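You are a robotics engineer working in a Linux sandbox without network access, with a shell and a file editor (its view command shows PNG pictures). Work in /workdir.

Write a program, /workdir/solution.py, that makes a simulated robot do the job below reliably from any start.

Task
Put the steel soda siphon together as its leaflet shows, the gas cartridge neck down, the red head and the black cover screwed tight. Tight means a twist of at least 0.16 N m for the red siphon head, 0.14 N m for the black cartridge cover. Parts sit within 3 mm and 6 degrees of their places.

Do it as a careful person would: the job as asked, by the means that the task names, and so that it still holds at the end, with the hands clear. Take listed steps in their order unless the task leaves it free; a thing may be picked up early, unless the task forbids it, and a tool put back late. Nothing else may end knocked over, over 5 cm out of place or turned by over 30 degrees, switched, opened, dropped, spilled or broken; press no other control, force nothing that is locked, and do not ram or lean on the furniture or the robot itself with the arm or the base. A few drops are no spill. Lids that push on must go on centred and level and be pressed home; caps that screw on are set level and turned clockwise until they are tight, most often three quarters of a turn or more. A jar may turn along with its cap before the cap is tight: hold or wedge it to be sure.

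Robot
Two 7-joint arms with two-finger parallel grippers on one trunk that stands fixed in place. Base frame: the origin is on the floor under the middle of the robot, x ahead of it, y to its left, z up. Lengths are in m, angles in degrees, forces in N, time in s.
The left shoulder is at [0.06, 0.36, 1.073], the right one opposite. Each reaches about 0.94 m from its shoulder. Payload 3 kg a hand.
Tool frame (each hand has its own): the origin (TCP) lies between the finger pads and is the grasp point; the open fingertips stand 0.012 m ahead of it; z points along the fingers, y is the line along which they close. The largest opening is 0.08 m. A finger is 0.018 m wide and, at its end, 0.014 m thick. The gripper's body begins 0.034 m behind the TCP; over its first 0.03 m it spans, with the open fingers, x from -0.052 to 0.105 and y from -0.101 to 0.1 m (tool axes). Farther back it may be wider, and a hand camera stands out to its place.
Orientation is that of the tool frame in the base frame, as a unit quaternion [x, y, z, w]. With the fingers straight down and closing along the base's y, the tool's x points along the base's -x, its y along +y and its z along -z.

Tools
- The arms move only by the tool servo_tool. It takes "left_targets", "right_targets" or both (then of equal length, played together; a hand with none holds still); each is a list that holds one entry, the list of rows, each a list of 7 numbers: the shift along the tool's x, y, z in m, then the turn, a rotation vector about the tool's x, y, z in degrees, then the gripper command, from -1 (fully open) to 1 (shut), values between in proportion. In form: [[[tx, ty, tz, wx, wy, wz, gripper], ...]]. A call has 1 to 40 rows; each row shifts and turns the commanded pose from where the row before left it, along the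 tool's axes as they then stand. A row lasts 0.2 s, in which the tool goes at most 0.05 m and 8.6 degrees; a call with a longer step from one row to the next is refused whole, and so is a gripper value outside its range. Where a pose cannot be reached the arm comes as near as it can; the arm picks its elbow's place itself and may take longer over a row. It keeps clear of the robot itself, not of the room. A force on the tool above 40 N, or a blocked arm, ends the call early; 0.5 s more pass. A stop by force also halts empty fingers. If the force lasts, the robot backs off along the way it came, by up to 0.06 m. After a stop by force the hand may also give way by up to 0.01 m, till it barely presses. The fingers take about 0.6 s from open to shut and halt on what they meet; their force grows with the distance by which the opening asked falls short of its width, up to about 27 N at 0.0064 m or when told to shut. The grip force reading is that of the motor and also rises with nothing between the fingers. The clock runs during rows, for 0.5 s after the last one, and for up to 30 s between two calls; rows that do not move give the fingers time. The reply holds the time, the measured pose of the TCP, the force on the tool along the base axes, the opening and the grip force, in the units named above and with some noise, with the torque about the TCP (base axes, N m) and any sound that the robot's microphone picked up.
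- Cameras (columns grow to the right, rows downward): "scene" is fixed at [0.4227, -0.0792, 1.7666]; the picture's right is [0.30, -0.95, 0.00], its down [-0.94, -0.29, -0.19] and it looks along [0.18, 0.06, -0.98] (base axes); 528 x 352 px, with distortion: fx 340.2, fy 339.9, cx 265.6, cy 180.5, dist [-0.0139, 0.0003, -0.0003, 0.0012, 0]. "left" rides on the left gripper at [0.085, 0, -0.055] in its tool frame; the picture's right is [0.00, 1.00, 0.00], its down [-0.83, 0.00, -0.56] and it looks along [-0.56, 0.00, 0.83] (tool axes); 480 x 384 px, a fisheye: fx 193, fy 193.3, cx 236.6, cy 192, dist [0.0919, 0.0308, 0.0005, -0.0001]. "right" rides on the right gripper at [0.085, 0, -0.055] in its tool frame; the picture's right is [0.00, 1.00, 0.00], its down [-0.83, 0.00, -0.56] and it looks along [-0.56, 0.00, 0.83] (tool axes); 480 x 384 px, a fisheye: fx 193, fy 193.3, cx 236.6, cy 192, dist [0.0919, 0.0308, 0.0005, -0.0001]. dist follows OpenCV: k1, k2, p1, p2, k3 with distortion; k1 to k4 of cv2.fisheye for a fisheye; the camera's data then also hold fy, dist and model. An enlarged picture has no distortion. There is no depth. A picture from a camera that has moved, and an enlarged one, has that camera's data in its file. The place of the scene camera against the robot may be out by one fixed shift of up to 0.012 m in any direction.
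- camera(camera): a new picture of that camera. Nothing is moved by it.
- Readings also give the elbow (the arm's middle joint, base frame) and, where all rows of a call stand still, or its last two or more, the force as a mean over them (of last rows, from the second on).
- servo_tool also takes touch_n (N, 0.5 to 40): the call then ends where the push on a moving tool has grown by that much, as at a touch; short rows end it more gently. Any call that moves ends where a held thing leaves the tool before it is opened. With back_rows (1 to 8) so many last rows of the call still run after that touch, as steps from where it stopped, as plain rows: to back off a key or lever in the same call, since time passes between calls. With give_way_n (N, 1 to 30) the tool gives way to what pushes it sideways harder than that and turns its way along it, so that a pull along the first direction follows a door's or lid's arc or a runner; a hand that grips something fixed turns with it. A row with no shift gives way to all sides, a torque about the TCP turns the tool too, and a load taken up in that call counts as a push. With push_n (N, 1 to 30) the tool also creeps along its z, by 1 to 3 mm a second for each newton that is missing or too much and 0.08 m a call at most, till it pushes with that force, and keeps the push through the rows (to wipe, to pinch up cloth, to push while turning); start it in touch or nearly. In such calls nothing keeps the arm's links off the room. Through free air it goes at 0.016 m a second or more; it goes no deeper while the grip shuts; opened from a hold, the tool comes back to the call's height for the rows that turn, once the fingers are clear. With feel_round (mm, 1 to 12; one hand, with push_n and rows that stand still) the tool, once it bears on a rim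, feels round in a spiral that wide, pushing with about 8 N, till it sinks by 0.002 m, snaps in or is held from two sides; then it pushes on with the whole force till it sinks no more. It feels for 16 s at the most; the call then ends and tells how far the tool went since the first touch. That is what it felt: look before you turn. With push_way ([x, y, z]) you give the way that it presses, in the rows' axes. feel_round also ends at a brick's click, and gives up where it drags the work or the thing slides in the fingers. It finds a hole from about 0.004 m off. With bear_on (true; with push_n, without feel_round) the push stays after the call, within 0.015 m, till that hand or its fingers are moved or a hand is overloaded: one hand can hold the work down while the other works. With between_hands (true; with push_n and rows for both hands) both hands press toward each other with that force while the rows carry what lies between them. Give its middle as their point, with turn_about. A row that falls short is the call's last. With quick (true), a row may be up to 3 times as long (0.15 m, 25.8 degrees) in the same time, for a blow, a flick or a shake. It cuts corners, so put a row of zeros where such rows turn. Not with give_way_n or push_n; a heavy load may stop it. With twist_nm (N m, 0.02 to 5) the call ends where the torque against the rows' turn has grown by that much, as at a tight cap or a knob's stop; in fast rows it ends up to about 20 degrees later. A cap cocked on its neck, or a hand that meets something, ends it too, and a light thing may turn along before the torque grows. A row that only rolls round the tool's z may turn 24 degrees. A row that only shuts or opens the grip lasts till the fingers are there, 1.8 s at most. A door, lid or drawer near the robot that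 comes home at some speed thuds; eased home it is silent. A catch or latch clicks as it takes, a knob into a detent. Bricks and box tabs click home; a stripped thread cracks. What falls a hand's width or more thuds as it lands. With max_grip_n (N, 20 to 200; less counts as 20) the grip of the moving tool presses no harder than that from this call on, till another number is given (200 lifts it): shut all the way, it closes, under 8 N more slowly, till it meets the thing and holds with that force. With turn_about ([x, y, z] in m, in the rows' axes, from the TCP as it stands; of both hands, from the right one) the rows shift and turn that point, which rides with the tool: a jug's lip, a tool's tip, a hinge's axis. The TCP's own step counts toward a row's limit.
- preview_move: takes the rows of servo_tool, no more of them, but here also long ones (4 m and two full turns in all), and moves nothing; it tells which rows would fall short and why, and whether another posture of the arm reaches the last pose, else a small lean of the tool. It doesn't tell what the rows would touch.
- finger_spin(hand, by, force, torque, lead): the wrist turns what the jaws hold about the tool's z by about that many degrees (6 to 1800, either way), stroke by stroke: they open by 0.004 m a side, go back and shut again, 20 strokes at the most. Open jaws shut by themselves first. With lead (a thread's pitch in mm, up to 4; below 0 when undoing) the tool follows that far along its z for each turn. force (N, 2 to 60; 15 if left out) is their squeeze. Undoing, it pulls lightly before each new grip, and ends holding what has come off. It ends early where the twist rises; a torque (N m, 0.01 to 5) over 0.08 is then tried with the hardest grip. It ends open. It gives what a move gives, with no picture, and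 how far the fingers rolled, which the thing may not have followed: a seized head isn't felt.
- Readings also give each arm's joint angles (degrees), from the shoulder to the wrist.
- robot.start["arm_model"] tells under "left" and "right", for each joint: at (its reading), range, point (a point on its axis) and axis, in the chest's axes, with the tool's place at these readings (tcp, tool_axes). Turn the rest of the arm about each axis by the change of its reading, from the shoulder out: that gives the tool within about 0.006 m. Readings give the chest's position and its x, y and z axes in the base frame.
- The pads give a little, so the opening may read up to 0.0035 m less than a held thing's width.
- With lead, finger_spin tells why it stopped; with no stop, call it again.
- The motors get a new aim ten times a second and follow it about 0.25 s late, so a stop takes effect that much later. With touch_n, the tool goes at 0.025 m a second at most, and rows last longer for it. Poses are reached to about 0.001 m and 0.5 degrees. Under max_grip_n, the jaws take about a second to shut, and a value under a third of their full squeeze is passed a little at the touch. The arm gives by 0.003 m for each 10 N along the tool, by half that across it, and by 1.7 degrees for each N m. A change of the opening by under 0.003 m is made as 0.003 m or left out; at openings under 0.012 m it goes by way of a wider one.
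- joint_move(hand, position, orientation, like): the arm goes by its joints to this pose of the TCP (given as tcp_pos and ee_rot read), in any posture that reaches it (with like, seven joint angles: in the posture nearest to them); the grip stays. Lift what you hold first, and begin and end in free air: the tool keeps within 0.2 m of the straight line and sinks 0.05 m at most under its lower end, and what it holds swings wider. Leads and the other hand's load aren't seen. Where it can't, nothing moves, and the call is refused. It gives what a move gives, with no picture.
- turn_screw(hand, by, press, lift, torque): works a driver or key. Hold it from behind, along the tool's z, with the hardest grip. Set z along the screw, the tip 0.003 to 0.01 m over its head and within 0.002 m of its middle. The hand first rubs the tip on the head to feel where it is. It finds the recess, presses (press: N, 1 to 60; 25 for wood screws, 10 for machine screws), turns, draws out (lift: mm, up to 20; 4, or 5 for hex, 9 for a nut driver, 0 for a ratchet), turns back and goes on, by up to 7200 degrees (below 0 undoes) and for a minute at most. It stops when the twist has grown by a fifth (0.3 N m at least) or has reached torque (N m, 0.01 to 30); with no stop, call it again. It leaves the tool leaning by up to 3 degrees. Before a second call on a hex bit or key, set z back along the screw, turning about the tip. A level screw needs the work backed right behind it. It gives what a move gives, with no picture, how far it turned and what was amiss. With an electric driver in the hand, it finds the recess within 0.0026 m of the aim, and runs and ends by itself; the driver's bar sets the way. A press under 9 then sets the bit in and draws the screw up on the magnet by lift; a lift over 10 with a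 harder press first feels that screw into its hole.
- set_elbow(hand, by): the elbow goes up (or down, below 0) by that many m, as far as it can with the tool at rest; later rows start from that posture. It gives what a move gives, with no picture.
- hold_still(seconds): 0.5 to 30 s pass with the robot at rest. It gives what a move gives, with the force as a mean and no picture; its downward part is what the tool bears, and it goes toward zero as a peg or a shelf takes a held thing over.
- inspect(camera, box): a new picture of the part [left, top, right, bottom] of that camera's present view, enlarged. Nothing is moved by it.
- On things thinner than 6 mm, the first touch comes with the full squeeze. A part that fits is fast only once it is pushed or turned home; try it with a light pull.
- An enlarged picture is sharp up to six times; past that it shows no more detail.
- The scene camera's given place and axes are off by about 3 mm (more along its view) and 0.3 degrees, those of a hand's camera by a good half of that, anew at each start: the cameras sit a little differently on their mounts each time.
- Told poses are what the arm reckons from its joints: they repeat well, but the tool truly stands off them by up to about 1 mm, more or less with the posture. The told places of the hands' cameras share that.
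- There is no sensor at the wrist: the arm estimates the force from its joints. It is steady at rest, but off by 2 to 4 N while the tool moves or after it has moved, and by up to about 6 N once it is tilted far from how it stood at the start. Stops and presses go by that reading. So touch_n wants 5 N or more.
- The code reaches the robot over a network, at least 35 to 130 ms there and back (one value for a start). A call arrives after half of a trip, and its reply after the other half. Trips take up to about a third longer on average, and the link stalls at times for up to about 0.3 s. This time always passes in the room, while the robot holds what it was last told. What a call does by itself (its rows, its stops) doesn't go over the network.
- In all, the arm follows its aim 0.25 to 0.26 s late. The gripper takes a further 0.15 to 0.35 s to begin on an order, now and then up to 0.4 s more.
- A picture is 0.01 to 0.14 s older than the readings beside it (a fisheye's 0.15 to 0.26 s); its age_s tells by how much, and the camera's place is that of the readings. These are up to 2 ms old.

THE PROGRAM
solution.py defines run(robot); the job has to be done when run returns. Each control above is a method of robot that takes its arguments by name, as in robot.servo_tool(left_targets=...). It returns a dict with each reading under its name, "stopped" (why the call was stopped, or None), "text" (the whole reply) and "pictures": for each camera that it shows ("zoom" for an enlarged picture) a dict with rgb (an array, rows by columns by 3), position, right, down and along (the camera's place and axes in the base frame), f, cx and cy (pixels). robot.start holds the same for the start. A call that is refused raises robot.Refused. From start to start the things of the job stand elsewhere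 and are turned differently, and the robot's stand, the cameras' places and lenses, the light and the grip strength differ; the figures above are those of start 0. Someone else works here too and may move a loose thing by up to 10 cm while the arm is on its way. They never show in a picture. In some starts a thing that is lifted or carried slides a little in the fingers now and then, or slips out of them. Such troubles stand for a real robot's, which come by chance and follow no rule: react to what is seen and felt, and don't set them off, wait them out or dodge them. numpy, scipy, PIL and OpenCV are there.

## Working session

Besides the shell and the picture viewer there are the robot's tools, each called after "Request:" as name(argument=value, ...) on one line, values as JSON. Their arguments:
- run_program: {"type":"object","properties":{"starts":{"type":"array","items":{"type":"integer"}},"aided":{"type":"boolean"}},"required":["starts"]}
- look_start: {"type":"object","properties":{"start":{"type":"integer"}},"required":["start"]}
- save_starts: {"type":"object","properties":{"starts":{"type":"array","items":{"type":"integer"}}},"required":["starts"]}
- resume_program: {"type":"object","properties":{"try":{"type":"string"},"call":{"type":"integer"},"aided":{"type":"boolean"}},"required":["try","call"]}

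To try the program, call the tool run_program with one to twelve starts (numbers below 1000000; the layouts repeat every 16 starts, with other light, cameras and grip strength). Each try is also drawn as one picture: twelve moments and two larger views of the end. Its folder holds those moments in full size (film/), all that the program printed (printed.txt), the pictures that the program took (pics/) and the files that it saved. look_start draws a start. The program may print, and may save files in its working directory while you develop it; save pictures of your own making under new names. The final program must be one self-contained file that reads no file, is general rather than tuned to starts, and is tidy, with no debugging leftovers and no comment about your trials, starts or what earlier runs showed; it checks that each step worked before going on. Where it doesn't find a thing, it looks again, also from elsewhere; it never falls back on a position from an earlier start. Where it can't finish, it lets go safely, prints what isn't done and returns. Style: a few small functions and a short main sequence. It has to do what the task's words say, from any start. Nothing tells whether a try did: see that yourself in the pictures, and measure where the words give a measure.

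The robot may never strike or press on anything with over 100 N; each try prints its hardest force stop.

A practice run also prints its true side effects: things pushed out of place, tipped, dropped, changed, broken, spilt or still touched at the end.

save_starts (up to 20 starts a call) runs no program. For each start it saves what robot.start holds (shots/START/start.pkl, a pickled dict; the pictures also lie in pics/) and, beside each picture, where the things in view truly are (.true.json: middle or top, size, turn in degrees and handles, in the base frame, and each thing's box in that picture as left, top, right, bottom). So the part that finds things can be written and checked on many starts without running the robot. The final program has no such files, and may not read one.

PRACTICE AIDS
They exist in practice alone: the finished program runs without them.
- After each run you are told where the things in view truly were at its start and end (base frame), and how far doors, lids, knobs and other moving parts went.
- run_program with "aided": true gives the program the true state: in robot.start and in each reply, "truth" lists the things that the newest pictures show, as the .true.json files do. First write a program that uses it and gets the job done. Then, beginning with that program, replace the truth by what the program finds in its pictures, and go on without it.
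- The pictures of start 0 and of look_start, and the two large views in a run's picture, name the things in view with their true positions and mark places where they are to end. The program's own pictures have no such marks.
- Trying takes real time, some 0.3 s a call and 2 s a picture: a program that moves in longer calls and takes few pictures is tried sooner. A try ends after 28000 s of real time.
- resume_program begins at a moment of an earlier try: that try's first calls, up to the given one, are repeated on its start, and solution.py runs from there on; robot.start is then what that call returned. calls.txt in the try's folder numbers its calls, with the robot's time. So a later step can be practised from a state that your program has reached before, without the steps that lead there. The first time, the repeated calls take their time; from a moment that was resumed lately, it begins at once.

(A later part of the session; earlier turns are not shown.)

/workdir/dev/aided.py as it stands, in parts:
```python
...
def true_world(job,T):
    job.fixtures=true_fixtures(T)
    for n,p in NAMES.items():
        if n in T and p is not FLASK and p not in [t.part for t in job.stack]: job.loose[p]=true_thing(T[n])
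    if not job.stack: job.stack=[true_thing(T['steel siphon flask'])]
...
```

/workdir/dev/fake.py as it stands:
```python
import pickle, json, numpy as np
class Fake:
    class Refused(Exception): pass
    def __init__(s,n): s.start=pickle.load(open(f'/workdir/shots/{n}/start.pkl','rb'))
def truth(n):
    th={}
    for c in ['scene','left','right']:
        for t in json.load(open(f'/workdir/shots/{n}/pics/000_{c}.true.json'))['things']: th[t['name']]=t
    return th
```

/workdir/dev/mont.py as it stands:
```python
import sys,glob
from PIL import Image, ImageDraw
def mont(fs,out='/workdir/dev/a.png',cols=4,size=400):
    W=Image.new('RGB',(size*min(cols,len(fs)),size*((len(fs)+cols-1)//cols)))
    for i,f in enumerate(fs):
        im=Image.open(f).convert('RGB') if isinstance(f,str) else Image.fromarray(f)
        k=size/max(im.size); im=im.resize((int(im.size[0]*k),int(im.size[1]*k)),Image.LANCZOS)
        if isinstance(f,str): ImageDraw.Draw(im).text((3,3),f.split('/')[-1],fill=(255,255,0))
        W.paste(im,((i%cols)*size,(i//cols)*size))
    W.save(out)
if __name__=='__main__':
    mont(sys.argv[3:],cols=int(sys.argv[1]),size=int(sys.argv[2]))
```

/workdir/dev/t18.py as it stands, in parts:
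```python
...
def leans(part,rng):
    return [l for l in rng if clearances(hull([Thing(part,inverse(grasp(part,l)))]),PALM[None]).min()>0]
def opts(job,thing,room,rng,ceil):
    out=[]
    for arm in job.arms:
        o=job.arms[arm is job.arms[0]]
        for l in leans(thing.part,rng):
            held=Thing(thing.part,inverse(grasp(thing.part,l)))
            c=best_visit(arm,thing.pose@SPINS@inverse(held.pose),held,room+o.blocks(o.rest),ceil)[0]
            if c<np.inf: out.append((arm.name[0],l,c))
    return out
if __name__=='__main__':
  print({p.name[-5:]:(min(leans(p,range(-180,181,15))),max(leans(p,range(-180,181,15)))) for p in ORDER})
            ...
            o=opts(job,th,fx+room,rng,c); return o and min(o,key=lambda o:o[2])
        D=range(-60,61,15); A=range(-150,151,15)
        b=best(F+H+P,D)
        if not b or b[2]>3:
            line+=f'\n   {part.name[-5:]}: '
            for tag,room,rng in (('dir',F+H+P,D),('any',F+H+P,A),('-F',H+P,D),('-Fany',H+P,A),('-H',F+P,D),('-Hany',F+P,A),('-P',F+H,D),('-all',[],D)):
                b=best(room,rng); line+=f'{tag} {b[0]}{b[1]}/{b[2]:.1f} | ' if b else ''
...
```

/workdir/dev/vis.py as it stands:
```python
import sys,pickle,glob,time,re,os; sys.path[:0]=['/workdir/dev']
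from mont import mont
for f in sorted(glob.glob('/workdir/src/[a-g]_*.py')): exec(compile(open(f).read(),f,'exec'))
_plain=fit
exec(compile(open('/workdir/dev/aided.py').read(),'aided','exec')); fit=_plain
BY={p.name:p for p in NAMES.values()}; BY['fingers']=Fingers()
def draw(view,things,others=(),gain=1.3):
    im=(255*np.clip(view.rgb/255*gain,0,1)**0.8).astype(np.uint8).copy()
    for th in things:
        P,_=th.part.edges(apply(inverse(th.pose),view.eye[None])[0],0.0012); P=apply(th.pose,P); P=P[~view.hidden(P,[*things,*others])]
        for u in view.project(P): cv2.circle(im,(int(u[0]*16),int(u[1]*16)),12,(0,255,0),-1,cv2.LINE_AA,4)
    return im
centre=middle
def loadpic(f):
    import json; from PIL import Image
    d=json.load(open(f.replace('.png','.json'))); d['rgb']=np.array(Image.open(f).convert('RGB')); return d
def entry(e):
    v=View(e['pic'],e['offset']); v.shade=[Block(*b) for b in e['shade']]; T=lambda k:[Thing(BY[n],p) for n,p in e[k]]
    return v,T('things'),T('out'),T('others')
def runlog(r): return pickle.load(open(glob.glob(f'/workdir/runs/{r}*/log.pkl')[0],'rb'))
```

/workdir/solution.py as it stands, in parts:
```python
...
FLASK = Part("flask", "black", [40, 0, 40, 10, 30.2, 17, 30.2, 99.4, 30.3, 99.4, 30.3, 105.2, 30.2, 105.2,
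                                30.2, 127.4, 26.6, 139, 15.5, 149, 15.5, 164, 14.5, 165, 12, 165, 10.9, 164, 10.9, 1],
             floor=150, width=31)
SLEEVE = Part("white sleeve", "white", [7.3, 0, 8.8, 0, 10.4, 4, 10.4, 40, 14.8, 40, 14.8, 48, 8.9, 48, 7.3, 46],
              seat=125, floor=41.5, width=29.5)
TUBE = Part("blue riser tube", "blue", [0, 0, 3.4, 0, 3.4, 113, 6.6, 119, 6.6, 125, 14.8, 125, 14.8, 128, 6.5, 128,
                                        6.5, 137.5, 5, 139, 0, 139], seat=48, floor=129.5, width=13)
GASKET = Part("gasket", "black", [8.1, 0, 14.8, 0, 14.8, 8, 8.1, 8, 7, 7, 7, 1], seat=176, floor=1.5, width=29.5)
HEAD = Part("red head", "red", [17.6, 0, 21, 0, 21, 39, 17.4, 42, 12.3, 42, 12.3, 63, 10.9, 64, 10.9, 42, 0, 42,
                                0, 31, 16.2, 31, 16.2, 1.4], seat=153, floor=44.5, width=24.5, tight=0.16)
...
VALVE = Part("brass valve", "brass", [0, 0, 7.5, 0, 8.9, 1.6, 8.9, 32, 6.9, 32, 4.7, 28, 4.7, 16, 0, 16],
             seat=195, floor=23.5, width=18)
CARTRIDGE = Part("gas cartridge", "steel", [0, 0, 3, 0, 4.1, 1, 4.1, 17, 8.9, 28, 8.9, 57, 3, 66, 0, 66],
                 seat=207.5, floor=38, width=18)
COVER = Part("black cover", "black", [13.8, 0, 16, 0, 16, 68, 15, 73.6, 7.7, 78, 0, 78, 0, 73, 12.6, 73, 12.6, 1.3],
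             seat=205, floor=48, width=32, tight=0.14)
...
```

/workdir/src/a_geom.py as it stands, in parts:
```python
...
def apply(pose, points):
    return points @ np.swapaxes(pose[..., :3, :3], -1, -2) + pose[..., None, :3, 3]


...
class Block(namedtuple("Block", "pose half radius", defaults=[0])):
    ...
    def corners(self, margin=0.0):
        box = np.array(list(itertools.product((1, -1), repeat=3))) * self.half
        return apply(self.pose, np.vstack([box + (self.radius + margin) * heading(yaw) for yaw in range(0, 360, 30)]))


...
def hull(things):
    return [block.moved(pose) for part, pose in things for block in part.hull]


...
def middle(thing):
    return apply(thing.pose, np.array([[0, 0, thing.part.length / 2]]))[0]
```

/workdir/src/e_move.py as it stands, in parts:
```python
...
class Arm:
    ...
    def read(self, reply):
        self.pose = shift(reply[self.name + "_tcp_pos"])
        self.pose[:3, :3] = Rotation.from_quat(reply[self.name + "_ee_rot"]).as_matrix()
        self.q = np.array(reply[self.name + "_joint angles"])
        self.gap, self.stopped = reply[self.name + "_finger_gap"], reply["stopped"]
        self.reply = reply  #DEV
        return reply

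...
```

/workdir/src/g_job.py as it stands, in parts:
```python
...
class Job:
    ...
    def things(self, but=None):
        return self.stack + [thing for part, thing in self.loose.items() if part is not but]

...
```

```bash
cd /workdir/dev && python3 - <<'E'
s=open('t18.py').read()
s=s.replace("for l in leans(thing.part,rng)","for l in rng").replace("A=range(-150,151,15)","A=range(-90,91,15)")
s=s.replace("(('dir',F+H+P,D),('any',F+H+P,A),('-F',H+P,D),('-Fany',H+P,A),('-H',F+P,D),('-Hany',F+P,A),('-P',F+H,D),('-all',[],D))","(('any',F+H+P,A),('-F',H+P,A),('-H',F+P,A),('-P',F+H,A),('-FH',P,A),('-FP',H,A),('-all',[],A))")
s=s.replace("line+=f'\\n   {part.name[-5:]}: '","line+=f'\\n   {part.name[-5:]} {middle(th)[:2]} {np.degrees(np.arctan2(th.pose[1,2],th.pose[0,2])):.0f}: '")
open('t18.py','w').write(s)
E
export OMP_NUM_THREADS=1 OPENBLAS_NUM_THREADS=1; (python3 t18.py 0 1 2 3 4 5 6 7 > o1.txt 2>&1 &  python3 t18.py 8 9 10 11 12 13 14 15 > o2.txt 2>&1; wait); tail -n +2 o1.txt; tail -n +2 o2.txt
cat > t19.py <<'E'
from vis import *
from fake import Fake,truth
def plot(things,blocks,tag,extra=[]):
    im=np.full((400,400,3),255,np.uint8); px=lambda P:np.int32(np.stack([(0.4-P[:,1])*520,(1.1-P[:,0])*520],1))
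    for b in blocks: cv2.polylines(im,[cv2.convexHull(px(b.corners()))],True,(150,100,0))
    col={FLASK:(90,90,90),SLEEVE:(200,200,200),TUBE:(0,0,255),GASKET:(0,0,0),HEAD:(255,0,0),VALVE:(200,160,0),CARTRIDGE:(0,200,200),COVER:(0,120,0)}
    for t in things:
        for b in hull([t]): cv2.fillConvexPoly(im,cv2.convexHull(px(b.corners())),col.get(t.part,(200,140,60)))
        cv2.circle(im,tuple(map(int,px(apply(t.pose,np.array([[0,0,t.part.length]])))[0])),3,(255,0,255),-1)
    cv2.putText(im,str(tag),(5,20),0,0.7,(0,0,0),2); return im
if __name__=='__main__':
    ims=[]
    for n in range(16):
        job=Job(Fake(n)); true_world(job,truth(n)); ims.append(plot(job.things(),job.fixtures[1:],n))
    mont(ims,cols=4,size=400)
E
python3 t19.py
```

```text
0 11 s 
    head [ 0.79 -0.13] -5: any r90/1.1 | -F r90/0.8 | -H r90/1.1 | -P r90/1.1 | -FH r90/0.8 | -FP r90/0.8 | -all r90/0.8 | 
   cover [ 0.54 -0.06] -92: -F l90/0.6 | -FH l90/0.6 | -FP l90/0.6 | -all l90/0.6 | 
1 13 s 
   ridge [0.89 0.18] 0: -H l30/0.8 | -FH l30/0.6 | -all l30/0.6 | 
   cover [0.88 0.05] 33: 
2 17 s 
   asket [0.8  0.07] 0: -F l-30/1.6 | -H l-45/3.2 | -FH l-15/1.3 | -FP l-45/1.3 | -all l15/1.0 | 
   ridge [0.85 0.07] 0: -F l-45/1.0 | -H l-45/2.7 | -FH l30/0.5 | -FP l-45/0.9 | -all l30/0.5 | 
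   cover [ 0.8  -0.07] 179: -F r75/1.0 | -FH r75/1.0 | -FP r75/1.0 | -all r75/1.0 | 
3 10 s 
   valve [0.81 0.07] 0: -F l15/1.0 | -FH l30/0.5 | -FP l-30/0.5 | -all l15/0.3 | 
4 16 s 
    head [ 0.61 -0.14] 177: any l-90/1.4 | -F l-90/1.3 | -H l-90/1.3 | -P l-90/0.5 | -FH l-90/1.3 | -FP l-90/0.5 | -all l-90/0.5 | 
   valve [0.87 0.01] 0: -F r-60/5.8 | -H l-60/2.8 | -FH l-45/2.0 | -FP r-60/5.8 | -all l-45/2.0 | 
   cover [ 0.8  -0.17] 177: -F r-90/0.7 | -FH r-90/0.7 | -FP r-90/0.7 | -all r-90/0.7 | 
5 7 s 
   cover [0.84 0.02] -95: 
6 10 s 
    head [0.59 0.14] -172: any r45/4.2 | -F r-90/0.7 | -H r45/4.2 | -P r45/4.0 | -FH r-90/0.7 | -FP r-90/0.5 | -all r-90/0.5 | 
   cover [0.6  0.24] 12: any l90/1.5 | -F l90/1.5 | -H l75/1.0 | -P l90/1.5 | -FH l75/1.0 | -FP l90/1.5 | -all l75/1.0 | 
7 14 s 
   valve [ 0.83 -0.03] 0: -F r-30/0.8 | -H l-60/2.4 | -FH r-30/0.7 | -FP r-30/0.6 | -all r-30/0.6 | 
   cover [ 0.82 -0.12] 144: -F r75/1.0 | -FH r75/0.9 | -FP r75/1.0 | -all r75/0.9 | 
8 6 s 
9 8 s 
   cover [ 0.78 -0.14] 14: -F r90/0.9 | -FH r90/0.9 | -FP r90/0.9 | -all r90/0.9 | 
10 8 s 
   cover [0.65 0.04] 103: -F l-90/0.6 | -FH l-90/0.6 | -FP l-90/0.6 | -all l-90/0.6 | 
11 15 s 
   asket [0.89 0.12] 0: -H l30/2.4 | -FH l30/2.4 | -all l-45/2.4 | 
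    head [ 0.61 -0.04] 41: any r90/1.7 | -F r90/1.2 | -H r90/1.7 | -P r90/0.6 | -FH r90/1.1 | -FP r90/0.4 | -all l-90/0.4 | 
   cover [0.65 0.13] -48: any l90/1.1 | -F l90/1.0 | -H l90/0.7 | -P l90/1.1 | -FH l75/0.7 | -FP l90/1.0 | -all l75/0.7 | 
12 6 s 
13 11 s 
    head [ 0.83 -0.01] 162: -FH l-75/0.9 | -all r60/0.9 | 
   cover [ 0.79 -0.16] 168: any r90/3.3 | -F r-90/0.7 | -H r90/3.3 | -P r90/3.3 | -FH r-90/0.7 | -FP r-90/0.7 | -all r-90/0.7 | 
14 6 s 
15 9 s 
    head [0.55 0.02] -18: any r90/0.6 | -F l75/0.5 | -H r90/0.6 | -P l90/0.6 | -FH l75/0.5 | -FP l75/0.5 | -all l75/0.5 | 
```

View /workdir/dev/a.png

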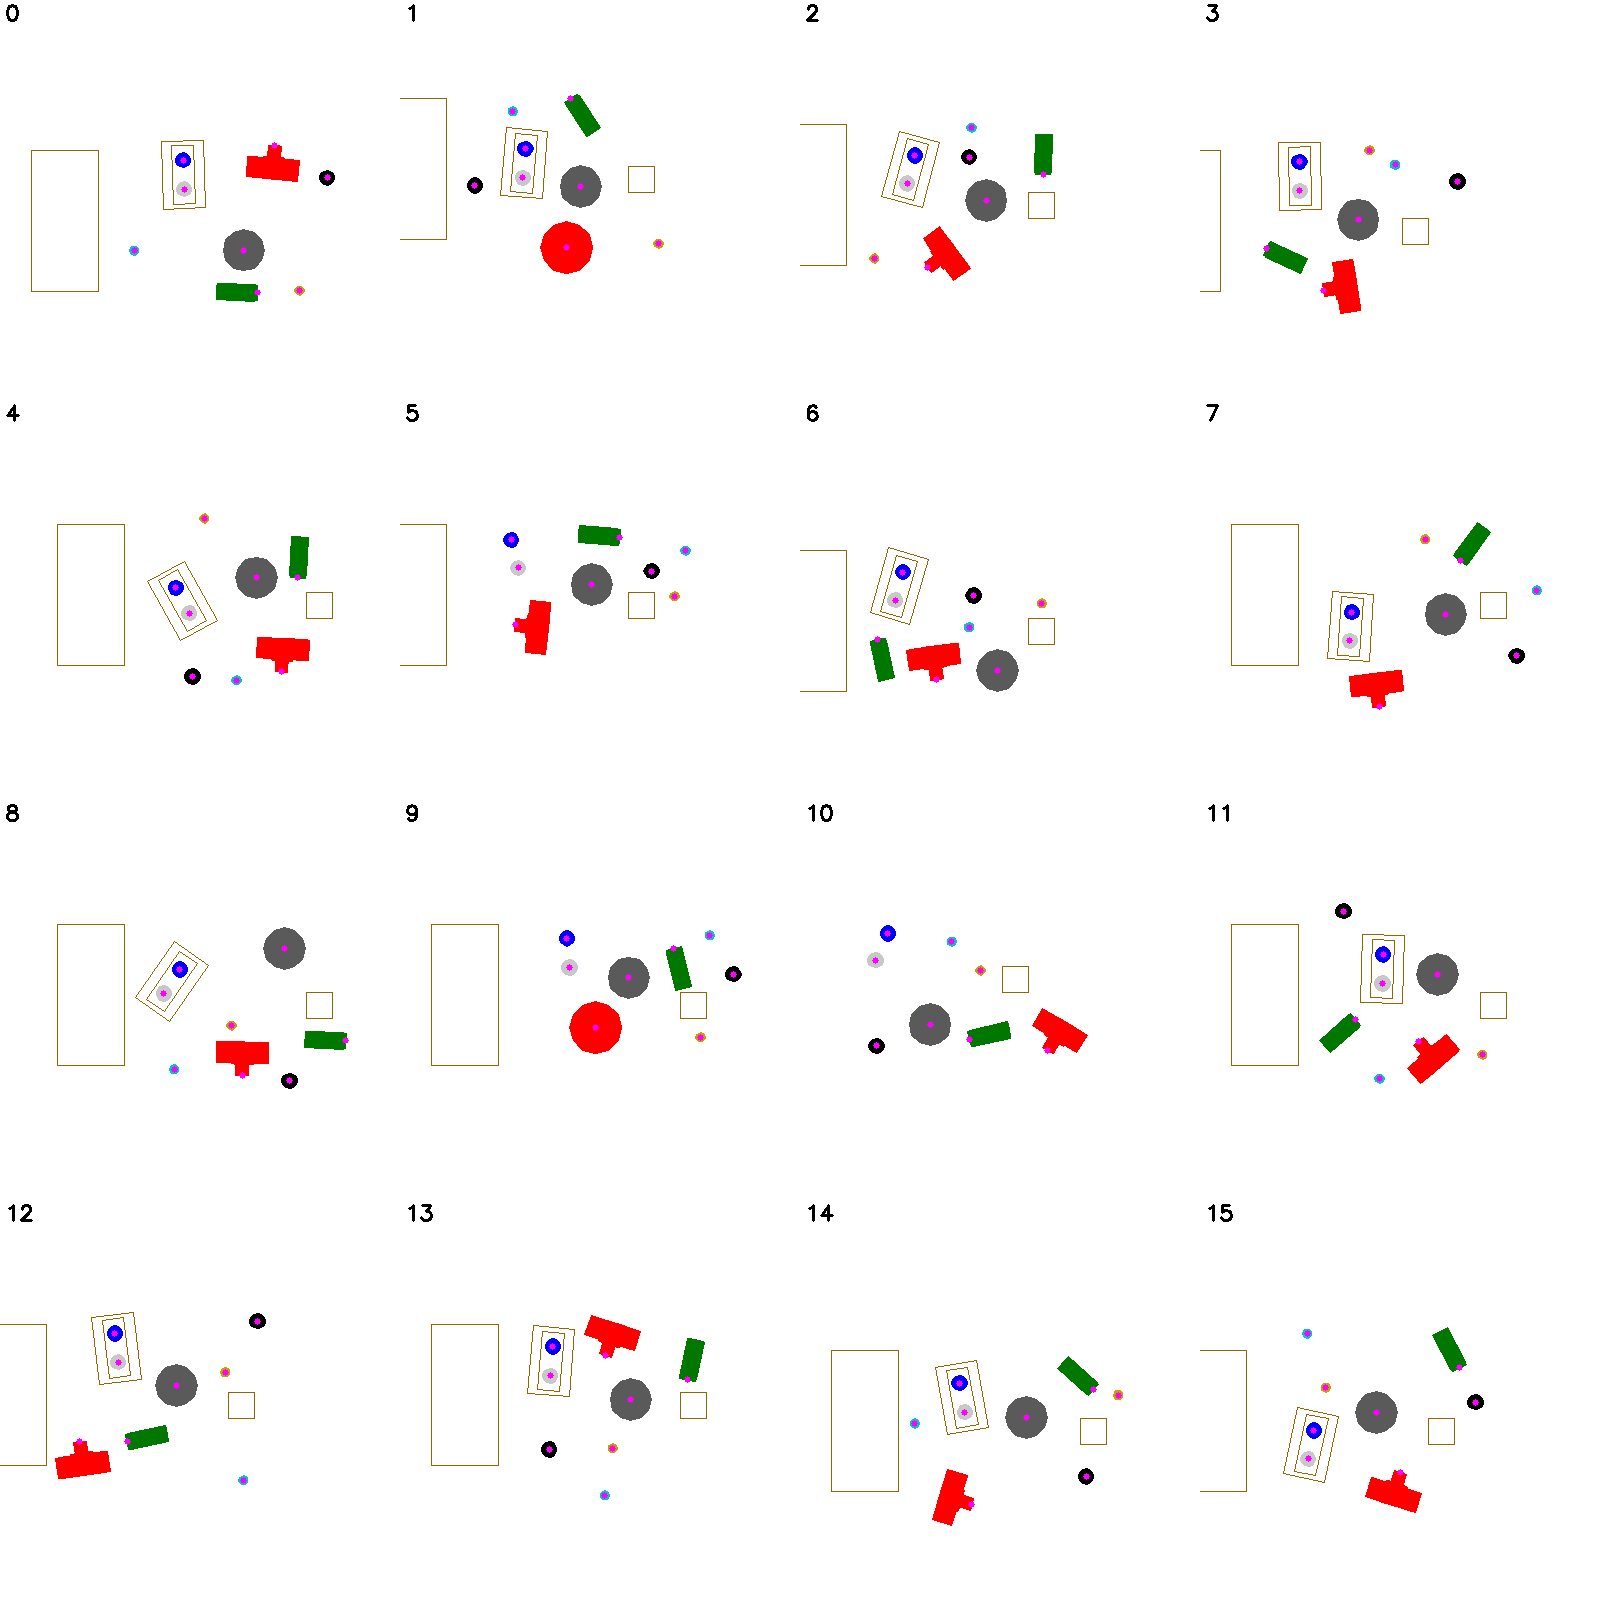

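```bash
cd /workdir && cat dev/r2.py dev/r8.py dev/r9.py | cut -c1-220; for r in 018 031 032; do echo == $r; grep -v fit# runs/${r}_start14/printed.txt | cut -c1-260 | head -24; done
```

```text
def run(robot):
    job=restore(robot); job.robot.n+=21; job.arms[0].grip=1-0.0165/0.04
    try:
        arm=job.pick(HEAD); job.place(arm); tell(job,FLASK,HEAD,GASKET)
        checkpoint(job,'head on')
    except Trouble as e: print('TROUBLE',e)
    finally: dump()
def run(robot):
    job=restore(robot); arm=job.arms[0]
    try:
        c=job.robot.T['steel siphon flask']['centre']
        job.stack=[Thing(p,shift(c[0],c[1],TABLE+p.seat)) for p in (FLASK,SLEEVE,TUBE,GASKET,HEAD)]
        arm.move(shift(0,0,0.06)@arm.pose,speed=0.05)
        job.see_mounted(arm,HEAD,1.5)
        checkpoint(job,'head tight')
        arm=job.pick(VALVE); job.place(arm); tell(job,FLASK,VALVE); print(job.robot.T['brass gas valve'])
    except Trouble as e: print('TROUBLE',e); tell(job,FLASK,VALVE); print(job.robot.T['brass gas valve'])
    finally: dump()
def run(robot):
    job=restore(robot); arm=job.arms[0]
    try:
        job.stack[-1]=Thing(CARTRIDGE,shift(0,0,0.009)@job.stack[-1].pose)
        goal=job.see_mounted(arm,CARTRIDGE,1.5)
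        tip=goal@shift(0,0,CARTRIDGE.length+0.012)
        pose=frame(tip[:3,3],-UP,arm.pose[:3,0])
        arm.move(shift(0,0,0.015)@pose,speed=0.05); arm.jaws(0)
        arm.move(shift(0,0,-0.003)@pose,speed=0.01,touch_n=5)
        for n in (5,10,15,20,27,1):
            r=arm.servo([[0]*6]*8,push_n=n)
            print(n,(arm.pose-pose)[:3,3]*1000,arm.stopped,arm.reply['left_force'],arm.gap,[(k,r[k]) for k in r if not k.startswith(('left','right','chest','text','time','truth','pict','stopped'))])
        arm.move(shift(0,0,0.05)@pose,speed=0.05); tell(job,CARTRIDGE); print(job.robot.T['gas cartridge'])
        job.stack[-1]=true_thing(job.robot.T['gas cartridge']); CARTRIDGE.seat=job.stack[-1].pose[2,3]-TABLE
        arm.jaws(0.05); job.see_mounted(arm,CARTRIDGE,1.5)
        checkpoint(job,'cartridge in')
        arm=job.pick(COVER); job.place(arm)
    except Trouble as e: print('TROUBLE',e)
    finally: dump(); tell(job,FLASK,COVER); print(job.robot.T['black cartridge cover'])
== 018
   TRUE flask [0.682, -0.035, 0.822] yaw -97.0 tilt 0; r tube [0.683, -0.035, 0.858] yaw -87.0 tilt 0; gasket [0.683, -0.034, 0.928] yaw -135.0 tilt 2;
gap 0.0169
touch [ 0.56 -0.35  8.58] stopped in row 12 (left hand): the force on the tool changed by as much as was asked; the commanded pose now lies on the row's line, as far along as the tool got [-1.7, 0.1, 0.8]
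5 [ 0.76 -0.55  8.08] None [-3.0, 0.7, 4.7] 0.0169
   TRUE gasket [0.684, -0.035, 0.927] yaw -135.0 tilt 0;
10 [ 0.66 -0.55  7.58] None [-2.7, 0.2, 10.9] 0.0169
   TRUE gasket [0.684, -0.035, 0.927] yaw -135.0 tilt 0;
15 [ 0.46 -0.65  4.98] None [-3.6, 0.7, 14.8] 0.0169
   TRUE gasket [0.684, -0.035, 0.924] yaw -135.0 tilt 0;
20 [ 0.86 -1.15  0.48] None [-4.4, 1.9, 18.8] 0.0169
   TRUE gasket [0.684, -0.035, 0.92] yaw -135.0 tilt 0;
25 [ 0.96 -1.25  0.48] None [-6.0, 2.9, 25.1] 0.0169
   TRUE gasket [0.684, -0.035, 0.92] yaw -135.0 tilt 0;
time: 134.1
left_tcp_pos: [0.6833, -0.0363, 0.936]
left_ee_rot: [0.924, 0.382, 0.002, 0.0]
left_force: [-6.0, 2.9, 25.1]
left_mean force: [-5.93, 2.89, 24.38]
left_torque: [0.41, 0.0, 0.14]
left_finger_gap: 0.0169
left_gripper_force: 0.1
left_joint angles: [25.2, 42.6, 10.1, 76.1, -7.9, 61.8, -98.7]
left_elbow: [0.3022, 0.2299, 1.2501]
right_tcp_pos: [0.4191, -0.4404, 1.1403]
== 031
5 [ 0.06 -0.04 -0.09] None [-0.2, 0.6, 5.1] 0.0125
15 [ 0.46  0.16 -0.29] None [-1.3, 0.1, 14.4] 0.0128
27 [ 0.66  0.86 -0.09] None [-4.8, -1.8, 27.2] 0.0128
1 [-0.24 -0.84  0.11] None [0.5, 1.3, 1.4] 0.0125
   TRUE  valve [0.684, -0.034, 0.951] yaw 104.0 tilt 0;
@valve in call 436
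plan gas cartridge left lean 15 cost 0.47
  at grasp [-0.01  0.75  0.4 ] None
  gap 0.0169 30.9
@above gas cartridge call 458
  correction [ 0.11 -0.13  1.91] 0.3
    [ 0.39 -0.47 -0.11]
    [-0.51  0.33 15.29]
  seated [-0.51  0.33 11.29] True [-0.2, 0.4, -0.1]
@set gas cartridge call 462
TROUBLE the gas cartridge is not where it should be
   TRUE flask [0.684, -0.035, 0.822] yaw 147.0 tilt 0; tridge [0.685, -0.036, 0.992] yaw 23.0 tilt 1;
{'name': 'gas cartridge', 'centre': [0.685, -0.036, 0.992], 'size': [0.018, 0.018, 0.066], 'yaw': 23.0, 'tilt': 1, 'foot_top_z': [0.959, 1.026]}
== 032
5 [ 0.33 -0.12  0.57] None [-0.5, 0.3, 4.9] 0.0 []
10 [ 0.83 -0.72 -2.63] None [-0.3, 0.4, 10.5] 0.0 []
15 [  0.43  -0.72 -12.03] None [-0.6, 0.4, 10.2] 0.0 []
20 [  0.93  -1.32 -13.03] None [-1.5, 0.6, 20.4] 0.0 []
27 [  1.03  -1.62 -13.13] None [-1.9, 0.5, 27.5] 0.0 []
1 [  0.13  -0.52 -12.43] None [-0.6, -0.3, 0.5] 0.0 []
   TRUE tridge [0.684, -0.035, 0.98] yaw 23.0 tilt 1;
{'name': 'gas cartridge', 'centre': [0.684, -0.035, 0.98], 'size': [0.018, 0.018, 0.066], 'yaw': 23.0, 'tilt': 1, 'foot_top_z': [0.947, 1.014]}
TROUBLE the gas cartridge is not where it should be
   TRUE flask [0.684, -0.035, 0.822] yaw 147.0 tilt 0;  cover [0.761, -0.135, 0.756] yaw -132.0 tilt 90;
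{'name': 'black cartridge cover', 'centre': [0.761, -0.135, 0.756], 'size': [0.032, 0.032, 0.078], 'yaw': -132.0, 'tilt': 90, 'foot_top_z': [0.74, 0.772]}
```

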